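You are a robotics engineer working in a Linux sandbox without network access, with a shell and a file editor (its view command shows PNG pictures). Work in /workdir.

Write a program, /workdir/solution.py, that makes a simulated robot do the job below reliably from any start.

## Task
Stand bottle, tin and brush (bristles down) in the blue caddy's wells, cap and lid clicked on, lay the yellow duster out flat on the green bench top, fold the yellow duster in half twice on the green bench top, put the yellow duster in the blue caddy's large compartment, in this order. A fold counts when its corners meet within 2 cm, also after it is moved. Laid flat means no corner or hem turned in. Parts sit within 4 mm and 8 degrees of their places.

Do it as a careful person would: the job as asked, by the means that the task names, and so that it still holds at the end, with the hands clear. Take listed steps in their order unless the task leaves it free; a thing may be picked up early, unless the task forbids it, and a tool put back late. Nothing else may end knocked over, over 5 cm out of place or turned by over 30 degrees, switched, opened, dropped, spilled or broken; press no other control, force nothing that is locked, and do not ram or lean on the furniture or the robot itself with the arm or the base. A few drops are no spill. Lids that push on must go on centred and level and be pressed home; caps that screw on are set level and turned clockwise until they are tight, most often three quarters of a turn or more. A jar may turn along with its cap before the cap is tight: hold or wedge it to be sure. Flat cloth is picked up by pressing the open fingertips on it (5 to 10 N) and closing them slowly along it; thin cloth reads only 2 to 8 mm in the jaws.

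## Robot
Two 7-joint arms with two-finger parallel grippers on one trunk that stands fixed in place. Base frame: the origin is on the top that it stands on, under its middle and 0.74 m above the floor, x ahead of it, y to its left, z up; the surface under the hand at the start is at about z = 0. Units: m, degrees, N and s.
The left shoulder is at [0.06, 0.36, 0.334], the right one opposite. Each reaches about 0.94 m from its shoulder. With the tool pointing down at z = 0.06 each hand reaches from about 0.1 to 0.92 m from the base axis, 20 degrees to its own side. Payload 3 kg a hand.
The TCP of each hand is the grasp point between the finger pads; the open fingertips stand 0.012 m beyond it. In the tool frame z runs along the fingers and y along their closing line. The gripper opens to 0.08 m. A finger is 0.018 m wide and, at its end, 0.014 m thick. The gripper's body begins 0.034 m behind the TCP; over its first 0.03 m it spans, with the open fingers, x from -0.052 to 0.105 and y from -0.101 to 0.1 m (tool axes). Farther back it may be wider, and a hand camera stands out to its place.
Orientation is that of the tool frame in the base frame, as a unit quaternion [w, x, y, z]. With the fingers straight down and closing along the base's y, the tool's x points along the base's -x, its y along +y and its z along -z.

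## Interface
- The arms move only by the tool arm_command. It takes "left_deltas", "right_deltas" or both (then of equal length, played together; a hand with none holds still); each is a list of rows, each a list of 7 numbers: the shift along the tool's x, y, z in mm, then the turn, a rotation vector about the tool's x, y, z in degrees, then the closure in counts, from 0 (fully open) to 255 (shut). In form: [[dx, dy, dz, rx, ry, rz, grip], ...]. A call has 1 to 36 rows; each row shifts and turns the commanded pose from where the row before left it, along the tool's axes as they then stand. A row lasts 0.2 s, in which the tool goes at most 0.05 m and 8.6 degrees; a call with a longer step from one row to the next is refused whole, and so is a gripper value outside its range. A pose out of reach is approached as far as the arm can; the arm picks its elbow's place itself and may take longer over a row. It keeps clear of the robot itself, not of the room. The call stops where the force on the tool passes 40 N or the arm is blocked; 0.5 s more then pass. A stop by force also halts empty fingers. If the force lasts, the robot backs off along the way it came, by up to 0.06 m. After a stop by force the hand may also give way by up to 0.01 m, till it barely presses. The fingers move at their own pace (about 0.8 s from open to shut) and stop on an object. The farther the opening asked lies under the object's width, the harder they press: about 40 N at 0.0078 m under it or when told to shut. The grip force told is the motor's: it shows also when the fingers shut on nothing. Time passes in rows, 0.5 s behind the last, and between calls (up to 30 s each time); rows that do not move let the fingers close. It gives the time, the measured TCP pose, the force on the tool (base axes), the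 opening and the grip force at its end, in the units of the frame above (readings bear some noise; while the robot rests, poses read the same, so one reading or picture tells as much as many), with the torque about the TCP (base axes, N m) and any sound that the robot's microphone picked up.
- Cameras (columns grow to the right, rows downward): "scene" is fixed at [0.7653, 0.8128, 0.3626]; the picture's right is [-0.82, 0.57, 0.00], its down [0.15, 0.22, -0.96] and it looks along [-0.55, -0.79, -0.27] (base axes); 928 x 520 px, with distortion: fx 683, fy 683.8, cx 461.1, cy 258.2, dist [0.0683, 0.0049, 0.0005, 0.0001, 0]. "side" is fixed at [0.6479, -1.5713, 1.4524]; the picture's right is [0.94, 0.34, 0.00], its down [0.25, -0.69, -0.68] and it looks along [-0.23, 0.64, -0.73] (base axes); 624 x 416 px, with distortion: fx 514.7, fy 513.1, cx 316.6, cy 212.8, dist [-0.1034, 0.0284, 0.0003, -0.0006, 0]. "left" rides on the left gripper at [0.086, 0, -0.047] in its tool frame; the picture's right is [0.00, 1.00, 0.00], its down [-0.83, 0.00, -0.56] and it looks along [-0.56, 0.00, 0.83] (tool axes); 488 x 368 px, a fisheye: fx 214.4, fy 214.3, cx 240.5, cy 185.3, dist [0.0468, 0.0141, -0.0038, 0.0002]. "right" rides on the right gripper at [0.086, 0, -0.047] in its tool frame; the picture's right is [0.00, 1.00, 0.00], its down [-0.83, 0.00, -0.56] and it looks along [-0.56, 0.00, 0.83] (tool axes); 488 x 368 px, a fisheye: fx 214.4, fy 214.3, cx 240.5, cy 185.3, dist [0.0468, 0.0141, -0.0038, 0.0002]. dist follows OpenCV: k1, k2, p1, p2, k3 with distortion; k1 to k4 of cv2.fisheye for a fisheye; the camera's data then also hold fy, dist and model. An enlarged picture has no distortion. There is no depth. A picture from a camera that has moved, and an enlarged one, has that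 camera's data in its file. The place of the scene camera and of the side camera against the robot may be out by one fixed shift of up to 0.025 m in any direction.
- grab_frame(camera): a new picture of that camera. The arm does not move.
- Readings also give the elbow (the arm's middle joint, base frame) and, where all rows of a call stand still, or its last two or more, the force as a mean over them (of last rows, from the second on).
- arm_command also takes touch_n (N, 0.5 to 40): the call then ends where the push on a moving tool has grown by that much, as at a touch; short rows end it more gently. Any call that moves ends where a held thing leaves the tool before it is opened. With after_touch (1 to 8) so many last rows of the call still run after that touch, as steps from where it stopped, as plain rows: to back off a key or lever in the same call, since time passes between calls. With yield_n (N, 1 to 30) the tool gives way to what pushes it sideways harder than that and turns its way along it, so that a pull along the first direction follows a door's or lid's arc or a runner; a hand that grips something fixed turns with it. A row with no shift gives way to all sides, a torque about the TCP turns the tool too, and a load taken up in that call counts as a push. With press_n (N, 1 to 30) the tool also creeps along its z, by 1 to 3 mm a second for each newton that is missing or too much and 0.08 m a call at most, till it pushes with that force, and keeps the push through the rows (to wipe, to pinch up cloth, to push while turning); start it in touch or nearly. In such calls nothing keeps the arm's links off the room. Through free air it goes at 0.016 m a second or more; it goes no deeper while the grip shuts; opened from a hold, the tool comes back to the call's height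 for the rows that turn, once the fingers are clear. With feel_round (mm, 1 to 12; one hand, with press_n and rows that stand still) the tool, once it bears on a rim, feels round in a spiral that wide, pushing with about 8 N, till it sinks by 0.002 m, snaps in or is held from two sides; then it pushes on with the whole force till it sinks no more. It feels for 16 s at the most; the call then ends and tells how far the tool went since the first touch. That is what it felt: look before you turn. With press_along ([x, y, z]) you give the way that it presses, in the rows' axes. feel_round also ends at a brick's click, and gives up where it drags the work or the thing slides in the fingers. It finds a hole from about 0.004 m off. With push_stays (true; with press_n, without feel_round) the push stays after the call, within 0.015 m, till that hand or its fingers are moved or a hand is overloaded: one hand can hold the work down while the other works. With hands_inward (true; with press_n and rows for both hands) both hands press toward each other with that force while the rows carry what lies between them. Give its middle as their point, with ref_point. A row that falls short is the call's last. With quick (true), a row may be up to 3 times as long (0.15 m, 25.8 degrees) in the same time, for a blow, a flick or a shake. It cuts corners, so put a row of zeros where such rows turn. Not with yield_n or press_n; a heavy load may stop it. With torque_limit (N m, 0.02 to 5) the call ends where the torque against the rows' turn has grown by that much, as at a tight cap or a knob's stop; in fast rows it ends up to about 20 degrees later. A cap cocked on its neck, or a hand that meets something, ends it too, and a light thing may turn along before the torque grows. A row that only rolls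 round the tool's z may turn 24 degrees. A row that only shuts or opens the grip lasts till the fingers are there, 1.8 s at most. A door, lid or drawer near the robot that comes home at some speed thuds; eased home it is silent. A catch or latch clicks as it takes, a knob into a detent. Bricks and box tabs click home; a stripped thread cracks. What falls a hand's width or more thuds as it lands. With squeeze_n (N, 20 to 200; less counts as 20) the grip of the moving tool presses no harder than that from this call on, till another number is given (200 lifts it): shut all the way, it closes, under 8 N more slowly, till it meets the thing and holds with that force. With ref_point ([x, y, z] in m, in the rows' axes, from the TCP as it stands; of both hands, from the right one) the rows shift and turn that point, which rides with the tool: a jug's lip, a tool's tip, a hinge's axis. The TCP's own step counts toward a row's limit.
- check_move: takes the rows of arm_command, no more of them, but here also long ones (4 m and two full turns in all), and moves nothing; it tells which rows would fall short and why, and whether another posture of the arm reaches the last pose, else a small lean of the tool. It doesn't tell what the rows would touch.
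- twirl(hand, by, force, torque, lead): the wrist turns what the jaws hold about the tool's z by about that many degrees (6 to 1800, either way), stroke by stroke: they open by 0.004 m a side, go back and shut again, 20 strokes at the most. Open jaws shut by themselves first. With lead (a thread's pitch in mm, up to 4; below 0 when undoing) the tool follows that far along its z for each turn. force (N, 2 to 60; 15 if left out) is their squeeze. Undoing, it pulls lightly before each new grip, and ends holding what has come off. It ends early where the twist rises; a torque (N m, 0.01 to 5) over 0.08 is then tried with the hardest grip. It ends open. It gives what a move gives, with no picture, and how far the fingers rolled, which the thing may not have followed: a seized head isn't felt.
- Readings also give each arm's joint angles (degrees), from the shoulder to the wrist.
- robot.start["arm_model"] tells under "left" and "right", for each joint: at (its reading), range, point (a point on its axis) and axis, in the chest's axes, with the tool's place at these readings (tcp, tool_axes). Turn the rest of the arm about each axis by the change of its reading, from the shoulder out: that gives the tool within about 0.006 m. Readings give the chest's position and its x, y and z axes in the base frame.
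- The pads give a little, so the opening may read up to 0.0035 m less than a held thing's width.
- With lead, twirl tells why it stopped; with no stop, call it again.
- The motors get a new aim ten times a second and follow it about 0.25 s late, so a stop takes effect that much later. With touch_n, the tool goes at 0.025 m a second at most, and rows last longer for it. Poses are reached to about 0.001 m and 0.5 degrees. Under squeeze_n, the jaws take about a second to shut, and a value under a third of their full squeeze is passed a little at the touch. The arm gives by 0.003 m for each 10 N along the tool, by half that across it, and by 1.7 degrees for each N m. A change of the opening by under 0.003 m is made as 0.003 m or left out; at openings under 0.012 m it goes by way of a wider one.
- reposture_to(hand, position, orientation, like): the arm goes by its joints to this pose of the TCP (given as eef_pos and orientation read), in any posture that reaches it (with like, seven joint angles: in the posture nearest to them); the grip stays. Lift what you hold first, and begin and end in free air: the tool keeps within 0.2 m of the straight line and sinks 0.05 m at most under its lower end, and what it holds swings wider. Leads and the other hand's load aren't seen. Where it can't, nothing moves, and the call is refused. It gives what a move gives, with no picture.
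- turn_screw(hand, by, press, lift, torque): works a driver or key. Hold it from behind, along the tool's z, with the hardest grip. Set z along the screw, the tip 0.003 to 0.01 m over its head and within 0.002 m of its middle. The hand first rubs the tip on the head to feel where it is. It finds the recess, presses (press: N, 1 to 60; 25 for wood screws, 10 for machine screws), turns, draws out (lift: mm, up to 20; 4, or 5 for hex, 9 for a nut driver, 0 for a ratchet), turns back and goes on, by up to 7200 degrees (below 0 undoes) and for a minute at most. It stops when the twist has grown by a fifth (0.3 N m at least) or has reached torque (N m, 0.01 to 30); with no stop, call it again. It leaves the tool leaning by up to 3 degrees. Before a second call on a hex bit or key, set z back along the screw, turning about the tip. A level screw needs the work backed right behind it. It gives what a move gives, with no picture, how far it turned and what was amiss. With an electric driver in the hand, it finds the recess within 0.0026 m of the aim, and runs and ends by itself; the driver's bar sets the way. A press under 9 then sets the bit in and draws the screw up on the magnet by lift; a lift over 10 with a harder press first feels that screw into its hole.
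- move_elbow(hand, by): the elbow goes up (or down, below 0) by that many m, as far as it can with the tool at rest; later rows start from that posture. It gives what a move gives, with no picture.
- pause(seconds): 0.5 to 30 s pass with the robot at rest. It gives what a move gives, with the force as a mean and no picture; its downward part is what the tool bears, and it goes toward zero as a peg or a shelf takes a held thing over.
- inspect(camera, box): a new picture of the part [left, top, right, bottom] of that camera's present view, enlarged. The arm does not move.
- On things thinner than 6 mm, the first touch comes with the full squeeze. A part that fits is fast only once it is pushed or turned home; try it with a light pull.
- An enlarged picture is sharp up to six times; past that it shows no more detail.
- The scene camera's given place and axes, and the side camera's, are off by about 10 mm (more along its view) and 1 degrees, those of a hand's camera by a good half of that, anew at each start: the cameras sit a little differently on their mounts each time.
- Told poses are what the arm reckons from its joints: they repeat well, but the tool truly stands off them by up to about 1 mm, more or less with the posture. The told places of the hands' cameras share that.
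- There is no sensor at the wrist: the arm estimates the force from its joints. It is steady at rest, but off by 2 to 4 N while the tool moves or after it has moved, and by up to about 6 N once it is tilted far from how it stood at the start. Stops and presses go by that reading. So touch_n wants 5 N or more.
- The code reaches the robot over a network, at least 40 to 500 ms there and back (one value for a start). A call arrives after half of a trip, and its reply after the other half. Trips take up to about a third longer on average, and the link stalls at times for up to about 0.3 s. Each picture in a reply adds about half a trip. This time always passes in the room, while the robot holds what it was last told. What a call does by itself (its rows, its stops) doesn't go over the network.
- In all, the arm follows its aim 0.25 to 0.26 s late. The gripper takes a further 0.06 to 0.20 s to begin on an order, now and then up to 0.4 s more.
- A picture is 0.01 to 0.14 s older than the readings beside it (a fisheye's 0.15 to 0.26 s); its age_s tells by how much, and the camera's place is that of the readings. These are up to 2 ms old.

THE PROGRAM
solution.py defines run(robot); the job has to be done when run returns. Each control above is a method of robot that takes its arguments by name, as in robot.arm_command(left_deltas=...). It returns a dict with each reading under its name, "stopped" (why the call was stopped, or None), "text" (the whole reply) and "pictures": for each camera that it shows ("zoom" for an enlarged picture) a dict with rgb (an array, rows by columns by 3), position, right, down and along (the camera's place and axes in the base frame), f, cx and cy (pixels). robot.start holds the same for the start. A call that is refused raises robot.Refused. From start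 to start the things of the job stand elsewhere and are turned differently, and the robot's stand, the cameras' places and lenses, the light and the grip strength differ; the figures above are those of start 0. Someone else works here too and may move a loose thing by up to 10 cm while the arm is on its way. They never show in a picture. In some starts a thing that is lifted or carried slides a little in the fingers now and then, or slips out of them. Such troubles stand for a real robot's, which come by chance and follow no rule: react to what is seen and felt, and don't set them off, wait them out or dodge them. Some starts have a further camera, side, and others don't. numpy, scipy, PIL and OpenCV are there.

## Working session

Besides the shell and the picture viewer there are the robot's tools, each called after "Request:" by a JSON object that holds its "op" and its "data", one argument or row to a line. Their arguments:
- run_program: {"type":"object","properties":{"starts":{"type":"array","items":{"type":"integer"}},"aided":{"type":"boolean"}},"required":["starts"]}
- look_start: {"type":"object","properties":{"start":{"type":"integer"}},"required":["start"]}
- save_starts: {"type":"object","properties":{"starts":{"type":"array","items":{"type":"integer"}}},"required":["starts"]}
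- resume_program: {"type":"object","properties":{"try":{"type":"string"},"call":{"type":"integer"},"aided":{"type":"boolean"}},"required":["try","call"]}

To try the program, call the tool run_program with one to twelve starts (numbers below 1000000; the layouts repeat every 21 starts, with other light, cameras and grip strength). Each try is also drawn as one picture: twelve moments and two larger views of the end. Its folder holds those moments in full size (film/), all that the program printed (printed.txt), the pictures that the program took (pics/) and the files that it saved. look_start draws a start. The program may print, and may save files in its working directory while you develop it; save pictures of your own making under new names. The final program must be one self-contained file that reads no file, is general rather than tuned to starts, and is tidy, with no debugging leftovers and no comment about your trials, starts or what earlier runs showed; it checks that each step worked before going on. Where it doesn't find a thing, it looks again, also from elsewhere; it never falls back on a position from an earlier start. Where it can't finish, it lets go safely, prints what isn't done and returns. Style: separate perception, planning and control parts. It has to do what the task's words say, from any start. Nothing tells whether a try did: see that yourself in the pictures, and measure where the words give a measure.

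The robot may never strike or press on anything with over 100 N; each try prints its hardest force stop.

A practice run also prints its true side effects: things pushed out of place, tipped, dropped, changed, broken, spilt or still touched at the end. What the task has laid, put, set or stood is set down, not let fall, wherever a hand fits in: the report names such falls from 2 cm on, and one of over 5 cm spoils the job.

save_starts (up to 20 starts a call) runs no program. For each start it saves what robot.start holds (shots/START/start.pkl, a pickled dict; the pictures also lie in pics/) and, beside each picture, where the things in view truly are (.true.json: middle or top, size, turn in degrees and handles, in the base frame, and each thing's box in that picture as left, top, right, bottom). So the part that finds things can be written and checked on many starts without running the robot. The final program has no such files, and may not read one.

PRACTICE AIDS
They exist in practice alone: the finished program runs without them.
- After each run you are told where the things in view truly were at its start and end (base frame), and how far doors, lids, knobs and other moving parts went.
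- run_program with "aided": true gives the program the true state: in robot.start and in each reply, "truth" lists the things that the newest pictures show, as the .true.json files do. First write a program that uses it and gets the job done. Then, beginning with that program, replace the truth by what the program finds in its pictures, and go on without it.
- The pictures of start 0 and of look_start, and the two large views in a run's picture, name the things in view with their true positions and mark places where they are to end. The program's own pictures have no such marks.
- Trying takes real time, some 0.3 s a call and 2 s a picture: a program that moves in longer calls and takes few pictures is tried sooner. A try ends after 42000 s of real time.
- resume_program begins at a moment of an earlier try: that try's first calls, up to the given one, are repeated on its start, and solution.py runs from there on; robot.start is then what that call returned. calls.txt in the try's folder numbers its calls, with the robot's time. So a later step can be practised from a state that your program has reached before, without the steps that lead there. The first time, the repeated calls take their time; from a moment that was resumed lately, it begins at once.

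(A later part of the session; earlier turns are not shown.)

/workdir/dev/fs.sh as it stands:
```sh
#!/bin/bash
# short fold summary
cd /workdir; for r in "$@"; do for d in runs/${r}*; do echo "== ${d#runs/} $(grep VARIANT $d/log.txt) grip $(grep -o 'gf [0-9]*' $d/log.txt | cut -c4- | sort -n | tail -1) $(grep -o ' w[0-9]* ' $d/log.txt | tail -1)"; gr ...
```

Request:
{"op": "run_program", "data": {
  "starts": [41,50,51,52,53,54,55,56,57,58,59,60],
  "aided": true
}}

```text
start 41: the program ran to its end; ended at 375 s after 244 calls; force stops 0; side effects: none; picture: runs/100_start41/film.png
truly, at the start (base frame, m): spray bottle middle [0.026, 0.184, 0.051], turned 130.0 degrees; polish tin middle [0.113, 0.212, 0.025], turned 130.0 degrees; grille brush middle [0.225, 0.305, 0.025], turned 130.0 degrees; teal cap middle [0.079, 0.136, 0.02], turned 130.0 degrees; red lid middle [0.174, 0.263, 0.014], turned 130.0 degrees; yellow duster middle [0.354, -0.015, 0.019], its own corners [[0.332, -0.123, 0.001], [0.287, -0.022, 0.001], [0.302, -0.011, 0.013], [0.46, -0.025, 0.001]], 25% lying open; green bench top top [0.248, -0.177, 0.0], turned 135.0 degrees; blue caddy's large compartment top [0.636, -0.24, 0.004], turned 135.0 degrees; blue caddy middle [0.608, -0.269, 0.013], turned 135.0 degrees; care kit board middle [0.136, 0.231, 0.004], turned 130.0 degrees
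truly, at the end (base frame, m): spray bottle middle [0.59, -0.394, 0.047], turned 130.0 degrees; polish tin middle [0.546, -0.351, 0.021], turned -1.0 degrees; grille brush middle [0.495, -0.299, 0.021], turned -46.0 degrees; teal cap middle [0.59, -0.394, 0.084], turned 131.0 degrees; red lid middle [0.546, -0.351, 0.037], turned -2.0 degrees; yellow duster middle [0.641, -0.254, 0.007], its own corners [[0.55, -0.237, 0.012], [0.543, -0.227, 0.012], [0.54, -0.232, 0.008], [0.543, -0.237, 0.007]], 27% lying open; green bench top top [0.248, -0.177, 0.0], turned 135.0 degrees; blue caddy's large compartment top [0.641, -0.242, 0.004], turned 134.0 degrees; blue caddy middle [0.612, -0.27, 0.013], turned 134.0 degrees; care kit board middle [0.136, 0.231, 0.004], turned 130.0 degrees

start 50: the program ran to its end; ended at 405 s after 273 calls; force stops 0; side effects: none; picture: runs/100_start50/film.png
truly, at the start (base frame, m): spray bottle middle [0.05, 0.149, 0.051], turned 134.0 degrees; polish tin middle [0.136, 0.182, 0.025], turned 134.0 degrees; grille brush middle [0.241, 0.283, 0.025], turned 134.0 degrees; teal cap middle [0.106, 0.105, 0.02], turned 134.0 degrees; red lid middle [0.194, 0.238, 0.014], turned 134.0 degrees; yellow duster middle [0.354, -0.015, 0.019], its own corners [[0.332, -0.123, 0.001], [0.287, -0.022, 0.001], [0.302, -0.011, 0.013], [0.46, -0.025, 0.001]], 25% lying open; green bench top top [0.248, -0.177, 0.0], turned 135.0 degrees; blue caddy's large compartment top [0.636, -0.24, 0.004], turned 135.0 degrees; blue caddy middle [0.608, -0.269, 0.013], turned 135.0 degrees
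truly, at the end (base frame, m): spray bottle middle [0.588, -0.395, 0.047], turned 117.0 degrees; polish tin middle [0.543, -0.351, 0.021], turned 7.0 degrees; grille brush middle [0.489, -0.296, 0.021], turned -45.0 degrees; teal cap middle [0.588, -0.395, 0.084], turned 134.0 degrees; red lid middle [0.543, -0.351, 0.037], turned 11.0 degrees; yellow duster middle [0.633, -0.253, 0.008], its own corners [[0.541, -0.24, 0.016], [0.536, -0.234, 0.01], [0.533, -0.238, 0.01], [0.535, -0.239, 0.008]], 26% lying open; green bench top top [0.248, -0.177, 0.0], turned 135.0 degrees; blue caddy's large compartment top [0.636, -0.241, 0.004], turned 135.0 degrees; blue caddy middle [0.607, -0.269, 0.013], turned 135.0 degrees; care kit board middle [0.157, 0.203, 0.004], turned 134.0 degrees

start 51: the program ran to its end; ended at 331 s after 223 calls; force stops 0; side effects: none; picture: runs/100_start51/film.png
truly, at the start (base frame, m): spray bottle middle [0.017, 0.141, 0.051], turned 139.0 degrees; polish tin middle [0.1, 0.182, 0.025], turned 139.0 degrees; grille brush middle [0.196, 0.292, 0.025], turned 139.0 degrees; teal cap middle [0.077, 0.102, 0.02], turned 139.0 degrees; red lid middle [0.153, 0.242, 0.014], turned 139.0 degrees; yellow duster middle [0.354, -0.015, 0.019], its own corners [[0.332, -0.123, 0.001], [0.287, -0.022, 0.001], [0.302, -0.011, 0.013], [0.46, -0.025, 0.001]], 25% lying open; green bench top top [0.248, -0.177, 0.0], turned 135.0 degrees; blue caddy's large compartment top [0.636, -0.24, 0.004], turned 135.0 degrees; blue caddy middle [0.608, -0.269, 0.013], turned 135.0 degrees
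truly, at the end (base frame, m): spray bottle middle [0.589, -0.394, 0.047], turned 143.0 degrees; polish tin middle [0.543, -0.349, 0.021], turned 8.0 degrees; grille brush middle [0.491, -0.297, 0.021], turned -45.0 degrees; teal cap middle [0.589, -0.394, 0.084], turned 145.0 degrees; red lid middle [0.543, -0.349, 0.037], turned 10.0 degrees; yellow duster middle [0.635, -0.249, 0.007], its own corners [[0.545, -0.235, 0.011], [0.536, -0.226, 0.014], [0.535, -0.228, 0.008], [0.538, -0.232, 0.006]], 27% lying open; green bench top top [0.248, -0.177, 0.0], turned 135.0 degrees; blue caddy's large compartment top [0.637, -0.24, 0.004], turned 135.0 degrees; blue caddy middle [0.609, -0.268, 0.013], turned 135.0 degrees; care kit board middle [0.12, 0.205, 0.004], turned 139.0 degrees

start 52: the program ran to its end; ended at 375 s after 221 calls; force stops 1, the hardest at 40 N; side effects: none; picture: runs/100_start52/film.png
truly, at the start (base frame, m): spray bottle middle [0.02, 0.147, 0.051], turned 135.0 degrees; polish tin middle [0.105, 0.183, 0.025], turned 135.0 degrees; grille brush middle [0.208, 0.286, 0.025], turned 135.0 degrees; teal cap middle [0.078, 0.104, 0.02], turned 135.0 degrees; red lid middle [0.161, 0.239, 0.014], turned 135.0 degrees; yellow duster middle [0.354, -0.015, 0.019], its own corners [[0.332, -0.123, 0.001], [0.287, -0.022, 0.001], [0.302, -0.011, 0.013], [0.46, -0.025, 0.001]], 25% lying open; green bench top top [0.248, -0.177, 0.0], turned 135.0 degrees; blue caddy's large compartment top [0.636, -0.24, 0.004], turned 135.0 degrees; blue caddy middle [0.608, -0.269, 0.013], turned 135.0 degrees
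truly, at the end (base frame, m): spray bottle middle [0.589, -0.394, 0.047], turned 137.0 degrees; polish tin middle [0.545, -0.35, 0.021], turned 6.0 degrees; grille brush middle [0.492, -0.299, 0.021], turned -44.0 degrees; teal cap middle [0.589, -0.394, 0.084], turned 140.0 degrees; red lid middle [0.545, -0.35, 0.037], turned 10.0 degrees; yellow duster middle [0.636, -0.25, 0.008], its own corners [[0.547, -0.238, 0.022], [0.539, -0.228, 0.016], [0.535, -0.231, 0.008], [0.537, -0.232, 0.006]], 27% lying open; green bench top top [0.248, -0.177, 0.0], turned 135.0 degrees; blue caddy's large compartment top [0.637, -0.24, 0.004], turned 135.0 degrees; blue caddy middle [0.609, -0.269, 0.013], turned 135.0 degrees; care kit board middle [0.126, 0.204, 0.004], turned 135.0 degrees

start 53: the program ran to its end; ended at 405 s after 287 calls; force stops 0; side effects: none; picture: runs/100_start53/film.png
truly, at the start (base frame, m): spray bottle middle [0.005, 0.155, 0.051], turned 130.0 degrees; polish tin middle [0.092, 0.184, 0.025], turned 130.0 degrees; grille brush middle [0.204, 0.278, 0.025], turned 130.0 degrees; teal cap middle [0.058, 0.108, 0.02], turned 130.0 degrees; red lid middle [0.153, 0.235, 0.014], turned 130.0 degrees; yellow duster middle [0.354, -0.015, 0.019], its own corners [[0.332, -0.123, 0.001], [0.287, -0.022, 0.001], [0.302, -0.011, 0.013], [0.46, -0.025, 0.001]], 25% lying open; green bench top top [0.248, -0.177, 0.0], turned 135.0 degrees; blue caddy's large compartment top [0.636, -0.24, 0.004], turned 135.0 degrees; blue caddy middle [0.608, -0.269, 0.013], turned 135.0 degrees
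truly, at the end (base frame, m): spray bottle middle [0.59, -0.395, 0.047], turned 139.0 degrees; polish tin middle [0.546, -0.351, 0.021], turned 0.0 degrees; grille brush middle [0.494, -0.299, 0.021], turned -45.0 degrees; teal cap middle [0.59, -0.395, 0.084], turned 131.0 degrees; red lid middle [0.546, -0.351, 0.037], turned 4.0 degrees; yellow duster middle [0.639, -0.245, 0.008], its own corners [[0.551, -0.215, 0.016], [0.545, -0.212, 0.018], [0.542, -0.216, 0.009], [0.544, -0.22, 0.007]], 27% lying open; green bench top top [0.248, -0.177, 0.0], turned 135.0 degrees; blue caddy's large compartment top [0.639, -0.241, 0.004], turned 135.0 degrees; blue caddy middle [0.611, -0.269, 0.013], turned 135.0 degrees; care kit board middle [0.115, 0.203, 0.004], turned 130.0 degrees
truly, parts that move: brown postal box inner wall turns from 90 (shut) to 0 (open) degrees: 0 at the start, 0 to 0 on the way, 0 at the end

start 54: the program ran to its end; ended at 308 s after 220 calls; force stops 0; side effects: none; picture: runs/100_start54/film.png
truly, at the start (base frame, m): spray bottle middle [0.048, 0.15, 0.051], turned 135.0 degrees; polish tin middle [0.132, 0.185, 0.025], turned 135.0 degrees; grille brush middle [0.235, 0.289, 0.025], turned 135.0 degrees; teal cap middle [0.105, 0.107, 0.02], turned 135.0 degrees; red lid middle [0.189, 0.242, 0.014], turned 135.0 degrees; yellow duster middle [0.354, -0.015, 0.019], its own corners [[0.332, -0.123, 0.001], [0.287, -0.022, 0.001], [0.302, -0.011, 0.013], [0.46, -0.025, 0.001]], 25% lying open; green bench top top [0.248, -0.177, 0.0], turned 135.0 degrees; blue caddy's large compartment top [0.636, -0.24, 0.004], turned 135.0 degrees; blue caddy middle [0.608, -0.269, 0.013], turned 135.0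 degrees
truly, at the end (base frame, m): spray bottle middle [0.589, -0.394, 0.047], turned 136.0 degrees; polish tin middle [0.545, -0.349, 0.021], turned 7.0 degrees; grille brush middle [0.495, -0.299, 0.021], turned -45.0 degrees; teal cap middle [0.589, -0.394, 0.084], turned 136.0 degrees; red lid middle [0.545, -0.349, 0.037], turned 12.0 degrees; yellow duster middle [0.638, -0.245, 0.008], its own corners [[0.549, -0.216, 0.015], [0.545, -0.21, 0.018], [0.54, -0.216, 0.009], [0.541, -0.218, 0.007]], 27% lying open; green bench top top [0.248, -0.177, 0.0], turned 135.0 degrees; blue caddy's large compartment top [0.637, -0.24, 0.004], turned 135.0 degrees; blue caddy middle [0.609, -0.269, 0.013], turned 135.0 degrees; care kit board middle [0.153, 0.207, 0.004], turned 135.0 degrees

start 55: the program ran to its end; ended at 156 s after 128 calls; force stops 0; side effects: none; picture: runs/100_start55/film.png
truly, at the start (base frame, m): spray bottle middle [0.029, 0.163, 0.051], turned 135.0 degrees; polish tin middle [0.113, 0.199, 0.025], turned 135.0 degrees; grille brush middle [0.216, 0.303, 0.025], turned 135.0 degrees; teal cap middle [0.086, 0.12, 0.02], turned 135.0 degrees; red lid middle [0.169, 0.256, 0.014], turned 135.0 degrees; yellow duster middle [0.354, -0.015, 0.019], its own corners [[0.332, -0.123, 0.001], [0.287, -0.022, 0.001], [0.302, -0.011, 0.013], [0.46, -0.025, 0.001]], 25% lying open; green bench top top [0.247, -0.177, 0.0], turned 135.0 degrees; blue caddy's large compartment top [0.636, -0.24, 0.004], turned 135.0 degrees; blue caddy middle [0.608, -0.269, 0.013], turned 135.0 degrees
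truly, at the end (base frame, m): spray bottle middle [0.589, -0.395, 0.047], turned 136.0 degrees; polish tin middle [0.545, -0.35, 0.03], turned -67.0 degrees; grille brush middle [0.216, 0.303, 0.025], turned 135.0 degrees; teal cap middle [0.086, 0.121, 0.02], turned 135.0 degrees; red lid middle [0.169, 0.256, 0.014], turned 135.0 degrees; yellow duster middle [0.354, -0.015, 0.019], its own corners [[0.332, -0.123, 0.001], [0.287, -0.022, 0.001], [0.302, -0.011, 0.013], [0.46, -0.025, 0.001]], 25% lying open; green bench top top [0.247, -0.177, 0.0], turned 135.0 degrees; blue caddy's large compartment top [0.637, -0.241, 0.004], turned 135.0 degrees; orange t-shirt middle [0.365, -0.671, 0.044], its own corners (two of the hem, then the upper outer ends) [[0.425, -0.599, 0.004], [0.371, -0.692, 0.002], [0.331, -0.524, 0.012], [0.456, -0.665, 0.001]], the middle of its top edge [0.264, -0.727, 0.004], 12% lying open
truly, parts that move: brown postal box left front ear turns from 90 (shut) to 0 (open) degrees: -0 at the start, -0 to -0 on the way, -0 at the end; brown postal box inner wall turns from 90 (shut) to 0 (open) degrees: 0 at the start, 0 to 0 on the way, 0 at the end; brown postal box wall top turns from 90 (shut) to 0 (open) degrees: -0 at the start, -0 to -0 on the way, -0 at the end; brown postal box front wall turns from 90 (shut) to 0 (open) degrees: -0 at the start, -0 to -0 on the way, -0 at the end; brown postal box right front ear turns from 90 (shut) to 0 (open) degrees: -0 at the start, -0 to -0 on the way, -0 at the end
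Stopped, since the tin was not found. Not done: put the tin in its place; put the brush in its place; put the cap in its place; put the lid in its place; lay out, fold and stow the duster.

start 56: the program ran to its end; ended at 412 s after 315 calls; force stops 0; side effects: none; picture: runs/100_start56/film.png
truly, at the start (base frame, m): spray bottle middle [0.011, 0.156, 0.051], turned 132.0 degrees; polish tin middle [0.097, 0.187, 0.025], turned 132.0 degrees; grille brush middle [0.207, 0.284, 0.025], turned 132.0 degrees; teal cap middle [0.065, 0.11, 0.02], turned 132.0 degrees; red lid middle [0.157, 0.24, 0.014], turned 132.0 degrees; yellow duster middle [0.354, -0.015, 0.019], its own corners [[0.332, -0.123, 0.001], [0.287, -0.022, 0.001], [0.302, -0.011, 0.013], [0.46, -0.025, 0.001]], 25% lying open; green bench top top [0.247, -0.177, 0.0], turned 135.0 degrees; blue caddy's large compartment top [0.636, -0.24, 0.004], turned 135.0 degrees; blue caddy middle [0.608, -0.269, 0.013], turned 135.0 degrees
truly, at the end (base frame, m): spray bottle middle [0.589, -0.393, 0.047], turned 130.0 degrees; polish tin middle [0.544, -0.349, 0.021], turned -20.0 degrees; grille brush middle [0.494, -0.298, 0.021], turned -46.0 degrees; teal cap middle [0.589, -0.393, 0.084], turned 132.0 degrees; red lid middle [0.544, -0.349, 0.037], turned -10.0 degrees; yellow duster middle [0.638, -0.248, 0.007], its own corners [[0.548, -0.223, 0.012], [0.542, -0.218, 0.012], [0.539, -0.222, 0.008], [0.541, -0.226, 0.006]], 27% lying open; green bench top top [0.247, -0.177, 0.0], turned 135.0 degrees; blue caddy's large compartment top [0.637, -0.24, 0.004], turned 135.0 degrees; blue caddy middle [0.609, -0.268, 0.013], turned 135.0 degrees; care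 kit board middle [0.12, 0.207, 0.004], turned 132.0 degrees

start 57: the program ran to its end; ended at 316 s after 216 calls; force stops 0; side effects: none; picture: runs/100_start57/film.png
truly, at the start (base frame, m): spray bottle middle [0.037, 0.163, 0.051], turned 131.0 degrees; polish tin middle [0.124, 0.192, 0.025], turned 131.0 degrees; grille brush middle [0.234, 0.289, 0.025], turned 131.0 degrees; teal cap middle [0.092, 0.116, 0.02], turned 131.0 degrees; red lid middle [0.184, 0.245, 0.014], turned 131.0 degrees; yellow duster middle [0.354, -0.015, 0.019], its own corners [[0.332, -0.123, 0.001], [0.287, -0.022, 0.001], [0.302, -0.011, 0.013], [0.46, -0.025, 0.001]], 25% lying open; green bench top top [0.247, -0.177, 0.0], turned 135.0 degrees; blue caddy's large compartment top [0.636, -0.24, 0.004], turned 135.0 degrees; blue caddy middle [0.608, -0.269, 0.013], turned 135.0 degrees
truly, at the end (base frame, m): spray bottle middle [0.59, -0.395, 0.047], turned 130.0 degrees; polish tin middle [0.547, -0.351, 0.021], turned 16.0 degrees; grille brush middle [0.495, -0.3, 0.021], turned -45.0 degrees; teal cap middle [0.59, -0.395, 0.084], turned 131.0 degrees; red lid middle [0.547, -0.351, 0.037], turned 7.0 degrees; yellow duster middle [0.64, -0.245, 0.008], its own corners [[0.553, -0.214, 0.025], [0.545, -0.211, 0.013], [0.542, -0.216, 0.008], [0.544, -0.218, 0.006]], 27% lying open; green bench top top [0.247, -0.177, 0.0], turned 135.0 degrees; blue caddy's large compartment top [0.638, -0.241, 0.004], turned 135.0 degrees; blue caddy middle [0.61, -0.269, 0.013], turned 135.0 degrees; care kit board middle [0.147, 0.212, 0.004], turned 131.0 degrees

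start 58: the program ran to its end; ended at 397 s after 314 calls; force stops 0; side effects: none; picture: runs/100_start58/film.png
truly, at the start (base frame, m): spray bottle middle [0.029, 0.181, 0.051], turned 127.0 degrees; polish tin middle [0.118, 0.205, 0.025], turned 127.0 degrees; grille brush middle [0.235, 0.292, 0.025], turned 127.0 degrees; teal cap middle [0.08, 0.131, 0.02], turned 127.0 degrees; red lid middle [0.182, 0.253, 0.014], turned 127.0 degrees; yellow duster middle [0.354, -0.015, 0.019], its own corners [[0.332, -0.123, 0.001], [0.287, -0.022, 0.001], [0.302, -0.011, 0.013], [0.46, -0.025, 0.001]], 25% lying open; green bench top top [0.247, -0.177, 0.0], turned 135.0 degrees; blue caddy's large compartment top [0.636, -0.24, 0.004], turned 135.0 degrees; blue caddy middle [0.608, -0.269, 0.013], turned 135.0 degrees
truly, at the end (base frame, m): spray bottle middle [0.584, -0.392, 0.047], turned 128.0 degrees; polish tin middle [0.539, -0.348, 0.021], turned 3.0 degrees; grille brush middle [0.489, -0.296, 0.021], turned -45.0 degrees; teal cap middle [0.584, -0.392, 0.084], turned 127.0 degrees; red lid middle [0.539, -0.348, 0.037], turned 2.0 degrees; yellow duster middle [0.633, -0.246, 0.008], its own corners [[0.544, -0.232, 0.022], [0.537, -0.218, 0.012], [0.535, -0.224, 0.01], [0.538, -0.225, 0.007]], 27% lying open; green bench top top [0.247, -0.177, 0.0], turned 135.0 degrees; blue caddy's large compartment top [0.632, -0.238, 0.004], turned 135.0 degrees; blue caddy middle [0.604, -0.267, 0.013], turned 135.0 degrees; care kit board middle [0.142, 0.223, 0.004], turned 127.0 degrees

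start 59: the program ran to its end; ended at 441 s after 330 calls; force stops 0; side effects: none; picture: runs/100_start59/film.png
truly, at the start (base frame, m): spray bottle middle [0.04, 0.148, 0.051], turned 136.0 degrees; polish tin middle [0.124, 0.184, 0.025], turned 136.0 degrees; grille brush middle [0.226, 0.289, 0.025], turned 136.0 degrees; teal cap middle [0.097, 0.105, 0.02], turned 136.0 degrees; red lid middle [0.18, 0.241, 0.014], turned 136.0 degrees; yellow duster middle [0.354, -0.015, 0.019], its own corners [[0.332, -0.123, 0.001], [0.287, -0.022, 0.001], [0.302, -0.011, 0.013], [0.46, -0.025, 0.001]], 25% lying open; green bench top top [0.248, -0.177, 0.0], turned 135.0 degrees; blue caddy's large compartment top [0.636, -0.24, 0.004], turned 135.0 degrees; blue caddy middle [0.608, -0.269, 0.013], turned 135.0 degrees
truly, at the end (base frame, m): spray bottle middle [0.593, -0.4, 0.047], turned 146.0 degrees; polish tin middle [0.548, -0.356, 0.021], turned 20.0 degrees; grille brush middle [0.494, -0.304, 0.021], turned -44.0 degrees; teal cap middle [0.593, -0.4, 0.084], turned 144.0 degrees; red lid middle [0.548, -0.356, 0.037], turned 13.0 degrees; yellow duster middle [0.638, -0.252, 0.008], its own corners [[0.546, -0.232, 0.017], [0.542, -0.227, 0.019], [0.539, -0.23, 0.007], [0.54, -0.23, 0.005]], 26% lying open; green bench top top [0.248, -0.177, 0.0], turned 135.0 degrees; blue caddy's large compartment top [0.639, -0.245, 0.004], turned 136.0 degrees; blue caddy middle [0.611, -0.274, 0.013], turned 136.0 degrees; care kit board middle [0.145, 0.206, 0.004], turned 136.0 degrees

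start 60: the program ran to its end; ended at 732 s after 456 calls; force stops 2, the hardest at 40 N; side effects: none; picture: runs/100_start60/film.png
truly, at the start (base frame, m): spray bottle middle [0.033, 0.167, 0.051], turned 137.0 degrees; polish tin middle [0.116, 0.205, 0.025], turned 137.0 degrees; grille brush middle [0.217, 0.311, 0.025], turned 137.0 degrees; teal cap middle [0.091, 0.126, 0.02], turned 137.0 degrees; red lid middle [0.171, 0.263, 0.014], turned 137.0 degrees; yellow duster middle [0.354, -0.015, 0.019], its own corners [[0.332, -0.123, 0.001], [0.287, -0.022, 0.001], [0.302, -0.011, 0.013], [0.46, -0.025, 0.001]], 25% lying open; green bench top top [0.248, -0.177, 0.0], turned 135.0 degrees; blue caddy's large compartment top [0.636, -0.24, 0.004], turned 135.0 degrees; blue caddy middle [0.608, -0.269, 0.013], turned 135.0 degrees
truly, at the end (base frame, m): spray bottle middle [0.598, -0.413, 0.047], turned 129.0 degrees; polish tin middle [0.556, -0.367, 0.021], turned -4.0 degrees; grille brush middle [0.507, -0.314, 0.021], turned -47.0 degrees; teal cap middle [0.598, -0.413, 0.084], turned 135.0 degrees; red lid middle [0.556, -0.367, 0.037], turned 9.0 degrees; yellow duster middle [0.65, -0.27, 0.008], its own corners [[0.56, -0.254, 0.021], [0.557, -0.25, 0.022], [0.55, -0.248, 0.007], [0.553, -0.25, 0.005]], 27% lying open; green bench top top [0.248, -0.177, 0.0], turned 135.0 degrees; blue caddy's large compartment top [0.655, -0.262, 0.004], turned 132.0 degrees; blue caddy middle [0.625, -0.289, 0.013], turned 132.0 degrees; care kit board middle [0.137, 0.227, 0.004], turned 137.0 degrees
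```

```bash
cd /workdir; bash dev/fs.sh 100 | grep -v "held thing left\|^spread *C\|^slide" | cut -c1-120; grep -h "stagger" runs/100*/log.txt | wc -l
```

```text
== 100_start41  grip 28  w1675 
     * right hand  row 4 (row 4: joint 5,6 at its end (1 is at the shoulder); short by 0.012 m and 1.0 degrees
     * right hand  row 1 (row 1: joint 5,6 at its end (1 is at the shoulder); short by 0.007 m and 0.0 degrees
   C  [[322,148,1],[218,187,1],[221,206,13],[343,308,1]] open 0.25 top 0.068
fold_oncefold_again   C  [[472,199,2],[466,193,2],[168,198,5],[175,201,3]] open 0.52 top 0.018
stow   REL  [[1,-4,-1,4],[5,1,-4,-2],[2,0,-1,-3]] at [0.172 0.201 0.004] max3 10 max2 9
   = stagger [] 0.0050
   REL  [[7,-5,-4,2],[2,4,-2,-3],[2,2,-2,-3]] at [0.55 0.22 0.01] max3 12 max2 12
   = stagger [] 0.0115
== 100_start50  grip 26  w1888 
fold_oncefold_again   C  [[470,194,3],[467,190,2],[172,190,8],[175,193,5]] open 0.5 top 0.013
<< lift_end  False
   C  [[477,197,7],[473,192,7],[181,190,7],[184,191,5]] open 0.5 top 0.01
stow   REL  [[-1,-4,1,4],[2,1,-2,-1],[5,-1,0,-2]] at [0.186 0.196 0.006] max3 9 max2 8
   = stagger [] 0.0080
   REL  [[5,-3,-2,0],[2,2,-2,-2],[5,-1,-1,-3]] at [0.547 0.211 0.011] max3 10 max2 8
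   = stagger [] 0.0130
== 100_start51  grip 22  w1538 
fold_oncefold_again   C  [[472,195,3],[465,192,3],[170,192,6],[178,194,4]] open 0.5 top 0.014
stow   REL  [[4,-5,-3,4],[4,-1,-2,-1],[2,3,-1,-3]] at [0.174 0.193 0.005] max3 10 max2 9
   = stagger [] 0.0085
   REL  [[8,-5,-4,1],[1,1,-1,-2],[1,4,-2,-4]] at [0.544 0.218 0.01 ] max3 13 max2 13
   = stagger [] 0.0125
== 100_start52  grip 29  w1642 
     * right hand  row 4 (row 4: the arm would meet the robot's body; short by 0.012 m and 2.0 degrees)
   C  [[322,148,1],[218,187,1],[221,206,13],[343,308,1]] open 0.25 top 0.068
spread      row 1 (right hand):  40 N 
   C  [[472,441,2],[494,154,1],[199,129,1],[185,408,5]] open 0.96 top 0.015
fold_oncefold_again   C  [[467,197,1],[465,193,4],[170,192,6],[173,194,4]] open 0.51 top 0.013
stow   REL  [[3,-2,-2,1],[4,0,-3,-1],[8,3,-5,-7]] at [0.171 0.193 0.008] max3 16 max2 9
   = stagger [] 0.0045
   REL  [[9,-3,-4,-2],[1,3,-2,-2],[9,3,-5,-7]] at [0.546 0.217 0.013] max3 20 max2 14
   = stagger [] 0.0090
== 100_start53  grip 28  w1856 
      row 2 (right hand): the arm was blocked (arm near the robot's body); 
      row 10 (right hand): the arm was blocked (arm near the robot's body); 
      row 6 (right hand): the arm was blocked (arm near the robot's body); 
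   C  [[322,148,1],[218,187,1],[221,206,13],[343,308,1]] open 0.25 top 0.068
fold_oncefold_again   C  [[472,199,2],[466,194,2],[171,195,8],[178,198,6]] open 0.51 top 0.014
stow   REL  [[0,-4,-1,5],[7,-1,-4,-1],[4,5,-4,-5]] at [0.176 0.198 0.007] max3 13 max2 11
   = stagger [] 0.0070
   REL  [[3,-3,-2,2],[4,2,-3,-4],[3,5,-4,-6]] at [0.538 0.233 0.012] max3 14 max2 9
   = stagger [] 0.0080
== 100_start54  grip 32  w1541 
     * right hand  row 3 (row 3: the arm can't take that pose from this posture; short by 0.017 m and 0.0 degr
   C  [[322,148,1],[218,187,1],[221,206,13],[343,308,1]] open 0.25 top 0.068
fold_oncefold_again   C  [[471,195,1],[467,192,2],[170,194,6],[175,197,4]] open 0.5 top 0.023
stow   REL  [[0,-4,1,4],[4,2,-4,-1],[5,5,-4,-5]] at [0.176 0.195 0.007] max3 13 max2 9
   = stagger [] 0.0060
   REL  [[4,-3,-2,0],[3,4,-3,-4],[3,6,-3,-5]] at [0.537 0.232 0.012] max3 14 max2 9
   = stagger [] 0.0085
== 100_start55  grip 35  w529 
     * right hand  row 6 (row 6: the arm is stretched; short by 0.066 m and 1.0 degrees)
  REFUSED reposture_to it found no way there; nothing moved
     * right hand  row 1 (row 1: the arm is stretched; short by 0.066 m and 1.0 degrees)
  REFUSED reposture_to it found no way there; nothing moved
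     * right hand  row 1 (row 1: the arm is stretched; short by 0.05 m and 1.0 degrees)
  REFUSED reposture_to it found no way there; nothing moved
     * right hand  row 1 (row 1: the arm is stretched; short by 0.058 m and 1.0 degrees)
  REFUSED reposture_to it found no way there; nothing moved
     * right hand  row 1 (row 1: the arm is stretched; short by 0.063 m and 2.0 degrees)
  REFUSED reposture_to it found no way there; nothing moved
     * right hand  row 1 (row 1: the arm is stretched; short by 0.074 m and 2.0 degrees)
  REFUSED reposture_to it found no way there; nothing moved
     * right hand  row 1 (row 1: joint 3 at its end (1 is at the shoulder); short by 0.053 m and 4.0 degrees)
  REFUSED reposture_to it found no way there; nothing moved
== 100_start56  grip 44  w1814 
   C  [[322,148,1],[218,187,1],[221,206,13],[343,308,1]] open 0.25 top 0.068
fold_oncefold_again   C  [[470,199,3],[467,194,2],[170,194,5],[175,197,4]] open 0.51 top 0.015
stow   REL  [[0,-3,-1,4],[5,0,-4,-1],[2,2,-2,-3]] at [0.174 0.199 0.005] max3 9 max2 9
   = stagger [] 0.0040
   REL  [[4,-3,-3,2],[3,3,-2,-4],[3,3,-1,-3]] at [0.541 0.226 0.01 ] max3 10 max2 9
   = stagger [] 0.0085
== 100_start57  grip 46  w1559 
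   C  [[322,148,1],[218,187,1],[221,206,13],[343,308,1]] open 0.25 top 0.068
fold_oncefold_again   C  [[472,197,2],[467,193,3],[173,194,7],[177,197,5]] open 0.52 top 0.014
stow   REL  [[-3,-3,1,5],[8,-1,-5,-2],[10,-2,-3,-5]] at [0.172 0.199 0.006] max3 20 max2 13
   = stagger [] 0.0075
   REL  [[4,-3,-2,1],[5,2,-4,-4],[12,0,-5,-7]] at [0.538 0.234 0.013] max3 21 max2 11
   = stagger [] 0.0085
== 100_start58  grip 27  w1867 
     * right hand  row 3 (row 3: joint 6,7 at its end (1 is at the shoulder); short by 0.018 m and 0.0 degrees
     * right hand  row 1 (row 1: joint 6,7 at its end (1 is at the shoulder); short by 0.05 m and 1.0 degrees)
     * right hand  row 1 (row 1: joint 6,7 at its end (1 is at the shoulder); short by 0.021 m and 11.0 degree
     * right hand  row 4 (row 4: joint 5,6 at its end (1 is at the shoulder); short by 0.006 m and 0.0 degrees
      row 5 (right hand): it sank and bears again,or is held from two sides; the commanded pos
   C  [[322,148,1],[218,187,1],[221,206,13],[343,308,1]] open 0.25 top 0.068
fold_oncefold_again   C  [[467,197,2],[465,193,6],[170,192,13],[173,197,9]] open 0.49 top 0.015
stow   REL  [[2,-5,0,3],[2,1,-3,-1],[8,0,-3,-5]] at [0.167 0.195 0.007] max3 13 max2 9
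   = stagger [] 0.0060
   REL  [[9,-6,-3,0],[-1,4,-2,-1],[9,-1,-3,-6]] at [0.54  0.222 0.013] max3 19 max2 16
   = stagger [] 0.0110
== 100_start59  grip 33  w2001 
     * right hand  row 1 (row 1: joint 5,6 at its end (1 is at the shoulder); short by 0.011 m and 10.0 degree
   C  [[322,148,1],[218,187,1],[221,206,13],[343,308,1]] open 0.25 top 0.068
fold_oncefold_again   C  [[470,193,1],[468,190,3],[173,191,8],[173,194,5]] open 0.5 top 0.012
stow   REL  [[2,-3,0,1],[2,1,-3,-1],[6,6,-4,-6]] at [0.175 0.196 0.008] max3 13 max2 6
   = stagger [] 0.0075
   REL  [[5,-2,-2,-1],[1,2,-2,-1],[5,7,-5,-7]] at [0.546 0.221 0.012] max3 14 max2 7
   = stagger [] 0.0080
== 100_start60  grip 44  w3421 
   C  [[322,148,1],[218,187,1],[221,206,13],[343,308,1]] open 0.25 top 0.068
   C  [[473,418,1],[486,144,1],[191,127,1],[192,409,2]] open 0.93 top 0.021
fold_oncefold_again   C  [[466,196,2],[460,191,2],[165,202,4],[170,209,2]] open 0.49 top 0.023
<< lift_end  False
   C  [[480,199,2],[478,192,3],[180,199,6],[184,204,4]] open 0.51 top 0.021
<< lift_end  False
   C  [[493,197,1],[498,197,6],[206,180,1],[197,199,2]] open 0.51 top 0.027
<< lift_end  False
<< fold_again  False
   C  [[504,194,5],[509,195,5],[217,180,1],[209,199,3]] open 0.5 top 0.027
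   C  [[484,112,4],[461,112,3],[199,100,9],[199,112,10]] open 0.48 top 0.022
   C  [[483,370,13],[460,81,1],[171,99,1],[192,390,1]] open 0.98 top 0.013
   C  [[483,370,13],[460,81,1],[171,99,1],[192,390,1]] open 0.98 top 0.013
fold_oncefold_again   C  [[465,199,1],[458,195,1],[169,192,7],[173,194,6]] open 0.49 top 0.013
stow   REL  [[-1,-1,-1,3],[5,0,-4,-1],[8,8,-7,-8]] at [0.17  0.195 0.009] max3 17 max2 8
   = stagger [] 0.0040
   REL  [[6,1,-5,-2],[1,2,-2,-1],[7,8,-7,-9]] at [0.548 0.214 0.014] max3 18 max2 12
   = stagger [] 0.0105
   REL  [[6,1,-5,-2],[1,2,-2,-1],[7,8,-7,-9]] at [0.57  0.215 0.014] max3 18 max2 12
   = stagger [] 0.0115
23
```

```bash
cd /workdir; sed -n '/>> pack (., tin/,$p' runs/100_start55/log.txt | cut -c1-190 | grep -v "inspect\|grab_fr" | head -70
```

```text
>> pack (., tin)
>> approach (., tin, 0)
  #38 t57.4 w212 swing r [0.0585 0.2091 0.1698] [174.8 -14.9   0. ] F [ 1. -2. -0.] gap 0.0458 gf 0 q [  1   8  71 146  11  24 -69]
   = see_parts [] {tin:(-0.0610, 0.2206, 0.0080, 0, 0.0000, 0.0000)}
   = see_parts [] {brush:(-0.0622, 0.3660, 0.0080, 0.0610, 0.0000, 0.0000)}
   = see_parts [] {cap:(-0.0237, 0.1463, 0.0080, 0, 0.0000, 0.0000)}
   = see_parts [] {lid:(-0.0614, 0.3003, 0.0080, 0, 0.0000, 0.0000)}
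  #44 check ok
  #45 t62.5 w233 r [-0.062   0.2207  0.0874] [174.3 -15.2   0.1] F [-0. -1. -1.] gap 0.0638 gf 0 q [ 44  30  36 131 -19  15 -37]
   = see_parts [] {tin:(-0.0612, 0.2213, 0.0080, 0, 0.0000, 0.0000)}
<< approach  (-0.0612, 0.2213, 0.0440, 174.6091, -15, 0, 0.0640)
>> pick (., tin, (-0.0612, 0.2213, 0.0440, 174.6091, -15, 0, 0.0640))
  #47 t64.6 w240 r [-0.0612  0.2218  0.0434] [174.9 -15.1  -0.1] F [ 0. -1.  0.] gap 0.0638 gf 0 q [ 49  36  30 129 -22  11 -36]
  #48 t66.3 w247 r [-0.0609  0.2211  0.0561] [174.9 -15.1  -0.1] F [ 1. -1. -2.] gap 0.0468 gf 35 q [ 47  34  32 129 -22  13 -36]
      T cap [-0.0247  0.1464  0.02  ] yaw 135.0 tilt 0
      T tin [-0.0608  0.222   0.038 ] yaw 135.0 tilt 0
<< pick  True
>> seat (., tin, (-0.0612, 0.2213, 0.0440, 174.6091, -15, 0, 0.0640))
>> carry (., tin, (-0.0612, 0.2213, 0.0440, 174.6091, -15, 0, 0.0640), (0.6328, 0.1380, 0.0040, 0.3800, 0.0000, 0.0000), 0.0420)
  #49 check ok
  #50 t71.9 w269 r [0.2371 0.0948 0.0572] [132.4 -14.9  -0.1] F [-1. -1. -1.] gap 0.0193 gf 0 q [ 32  12   9 174 -30 -18 -17]
     STOP stopped in row 21 (right hand): the held thing left the tool; the commanded pose is now the measured
      T tin [0.198  0.0849 0.017 ] yaw 93.0 tilt 0
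<< carry  None
>> put_by (., tin, (-0.0612, 0.2213, 0.0440, 174.6091, -15, 0, 0.0640))
  #51 t75.7 w280 r [0.2378 0.095  0.1605] [132.5 -15.2   0.1] F [ 0. -2. -1.] gap 0.035 gf 0 q [  60   -2  -18  150 -153  -23  110]
<< put_by  False
<< seat  False
   = track_caddy [] None
   = see_parts [] {tin:(0.1981, 0.0853, 0.0000, 0, 0.0000, 0.0000)}
   = see_parts [] {}
   = see_parts [] {brush:(-0.0616, 0.3645, 0.0080, -1.6651, 0.0000, 0.0000), lid:(-0.0611, 0.2990, 0.0080, 0, 0.0000, 0.0000)}
   = see_parts [] {cap:(-0.0237, 0.1452, 0.0080, 0, 0.0000, 0.0000)}
>> approach (., tin, 0)
   = see_parts [] {tin:(0.1981, 0.0853, 0.0000, 0, 0.0000, 0.0000)}
   = see_parts [] {}
   = see_parts [] {brush:(-0.0621, 0.3647, 0.0080, -1.7401, 0.0000, 0.0000)}
   = see_parts [] {cap:(-0.0237, 0.1452, 0.0080, 0, 0.0000, 0.0000)}
   = see_parts [] {lid:(-0.0610, 0.2989, 0.0080, 0, 0.0000, 0.0000)}
  #63 check ok
  #64 t85.1 w320 r [0.1974 0.0844 0.0781] [153.4 -14.8  -0.3] F [ 0. -2.  0.] gap 0.064 gf 0 q [  36   13    4  156 -114  -14   46]
   = see_parts [] {tin:(0.1980, 0.0858, 0.0000, 0, 0.0000, 0.0000)}
<< approach  (0.1980, 0.0858, 0.0360, 153.4101, -15, 0, 0.0640)
>> pick (., tin, (0.1980, 0.0858, 0.0360, 153.4101, -15, 0, 0.0640))
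  #66 t87.4 w327 r [0.1974 0.0867 0.0363] [153.4 -15.2   0.2] F [ 0. -2. -0.] gap 0.064 gf 0 q [  -1   28   37  154 -120    2   43]
  #67 t89.5 w334 r [0.1974 0.086  0.0484] [153.5 -15.2   0.1] F [ 1. -2. -2.] gap 0.0468 gf 35 q [   1   24   35  156 -116   -1   41]
      T tin [0.1987 0.0856 0.029 ] yaw 92.0 tilt 0
<< pick  True
>> seat (., tin, (0.1980, 0.0858, 0.0360, 153.4101, -15, 0, 0.0640))
>> carry (., tin, (0.1980, 0.0858, 0.0360, 153.4101, -15, 0, 0.0640), (0.6328, 0.1380, 0.0040, 0.3800, 0.0000, 0.0000), 0.0420)
  #68 check ok
  #69 t97.6 w367 r [0.6334 0.1378 0.0792] [ 45.3 -14.7   0. ] F [ 0.  0. -1.] gap 0.0171 gf 0 q [-44  24  35 141 -69  11  54]
     STOP stopped in row 35 (right hand): the held thing left the tool; the commanded pose is now the measured
      T bottle [0.6958 0.1372 0.047 ] yaw 136.0 tilt 0
      T tin [0.6329 0.1379 0.03  ] yaw -68.0 tilt 81
<< carry  None
>> put_by (., tin, (0.1980, 0.0858, 0.0360, 153.4101, -15, 0, 0.0640))
  #70 t99.6 w374 r [0.6334 0.137  0.16  ] [ 45.3 -14.7   0. ] F [-0. -0. -2.] gap 0.033 gf 0 q [-71  11  67 148 -34  15  26]
      T tin [0.6329 0.1379 0.03  ] yaw -67.0 tilt 81
<< put_by  False
<< seat  False
   = track_caddy [] (0.6201, 0.2407, 0.0000, 0.4584, 0.0000, 0.0000)
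   = see_parts [] {}
   = see_parts [] {}
  #74 t104.1 w390 r [0.3888 0.2637 0.3456] [100.   19.9  -0.1] F [-2.  1. -1.] gap 0.0797 gf 0 q [-69  -1 105 114  -6  85 -17]
   = track_caddy [] (0.6205, 0.2407, 0.0000, 0.2701, 0.0000, 0.0000)
   = see_parts [] {}
   = see_parts [] {}
   = see_parts [] {}
   = see_parts [] {brush:(-0.0635, 0.3657, 0.0080, -0.0972, 0.0000, 0.0000), lid:(-0.0633, 0.2998, 0.0080, 0, 0.0000, 0.0000)}
```

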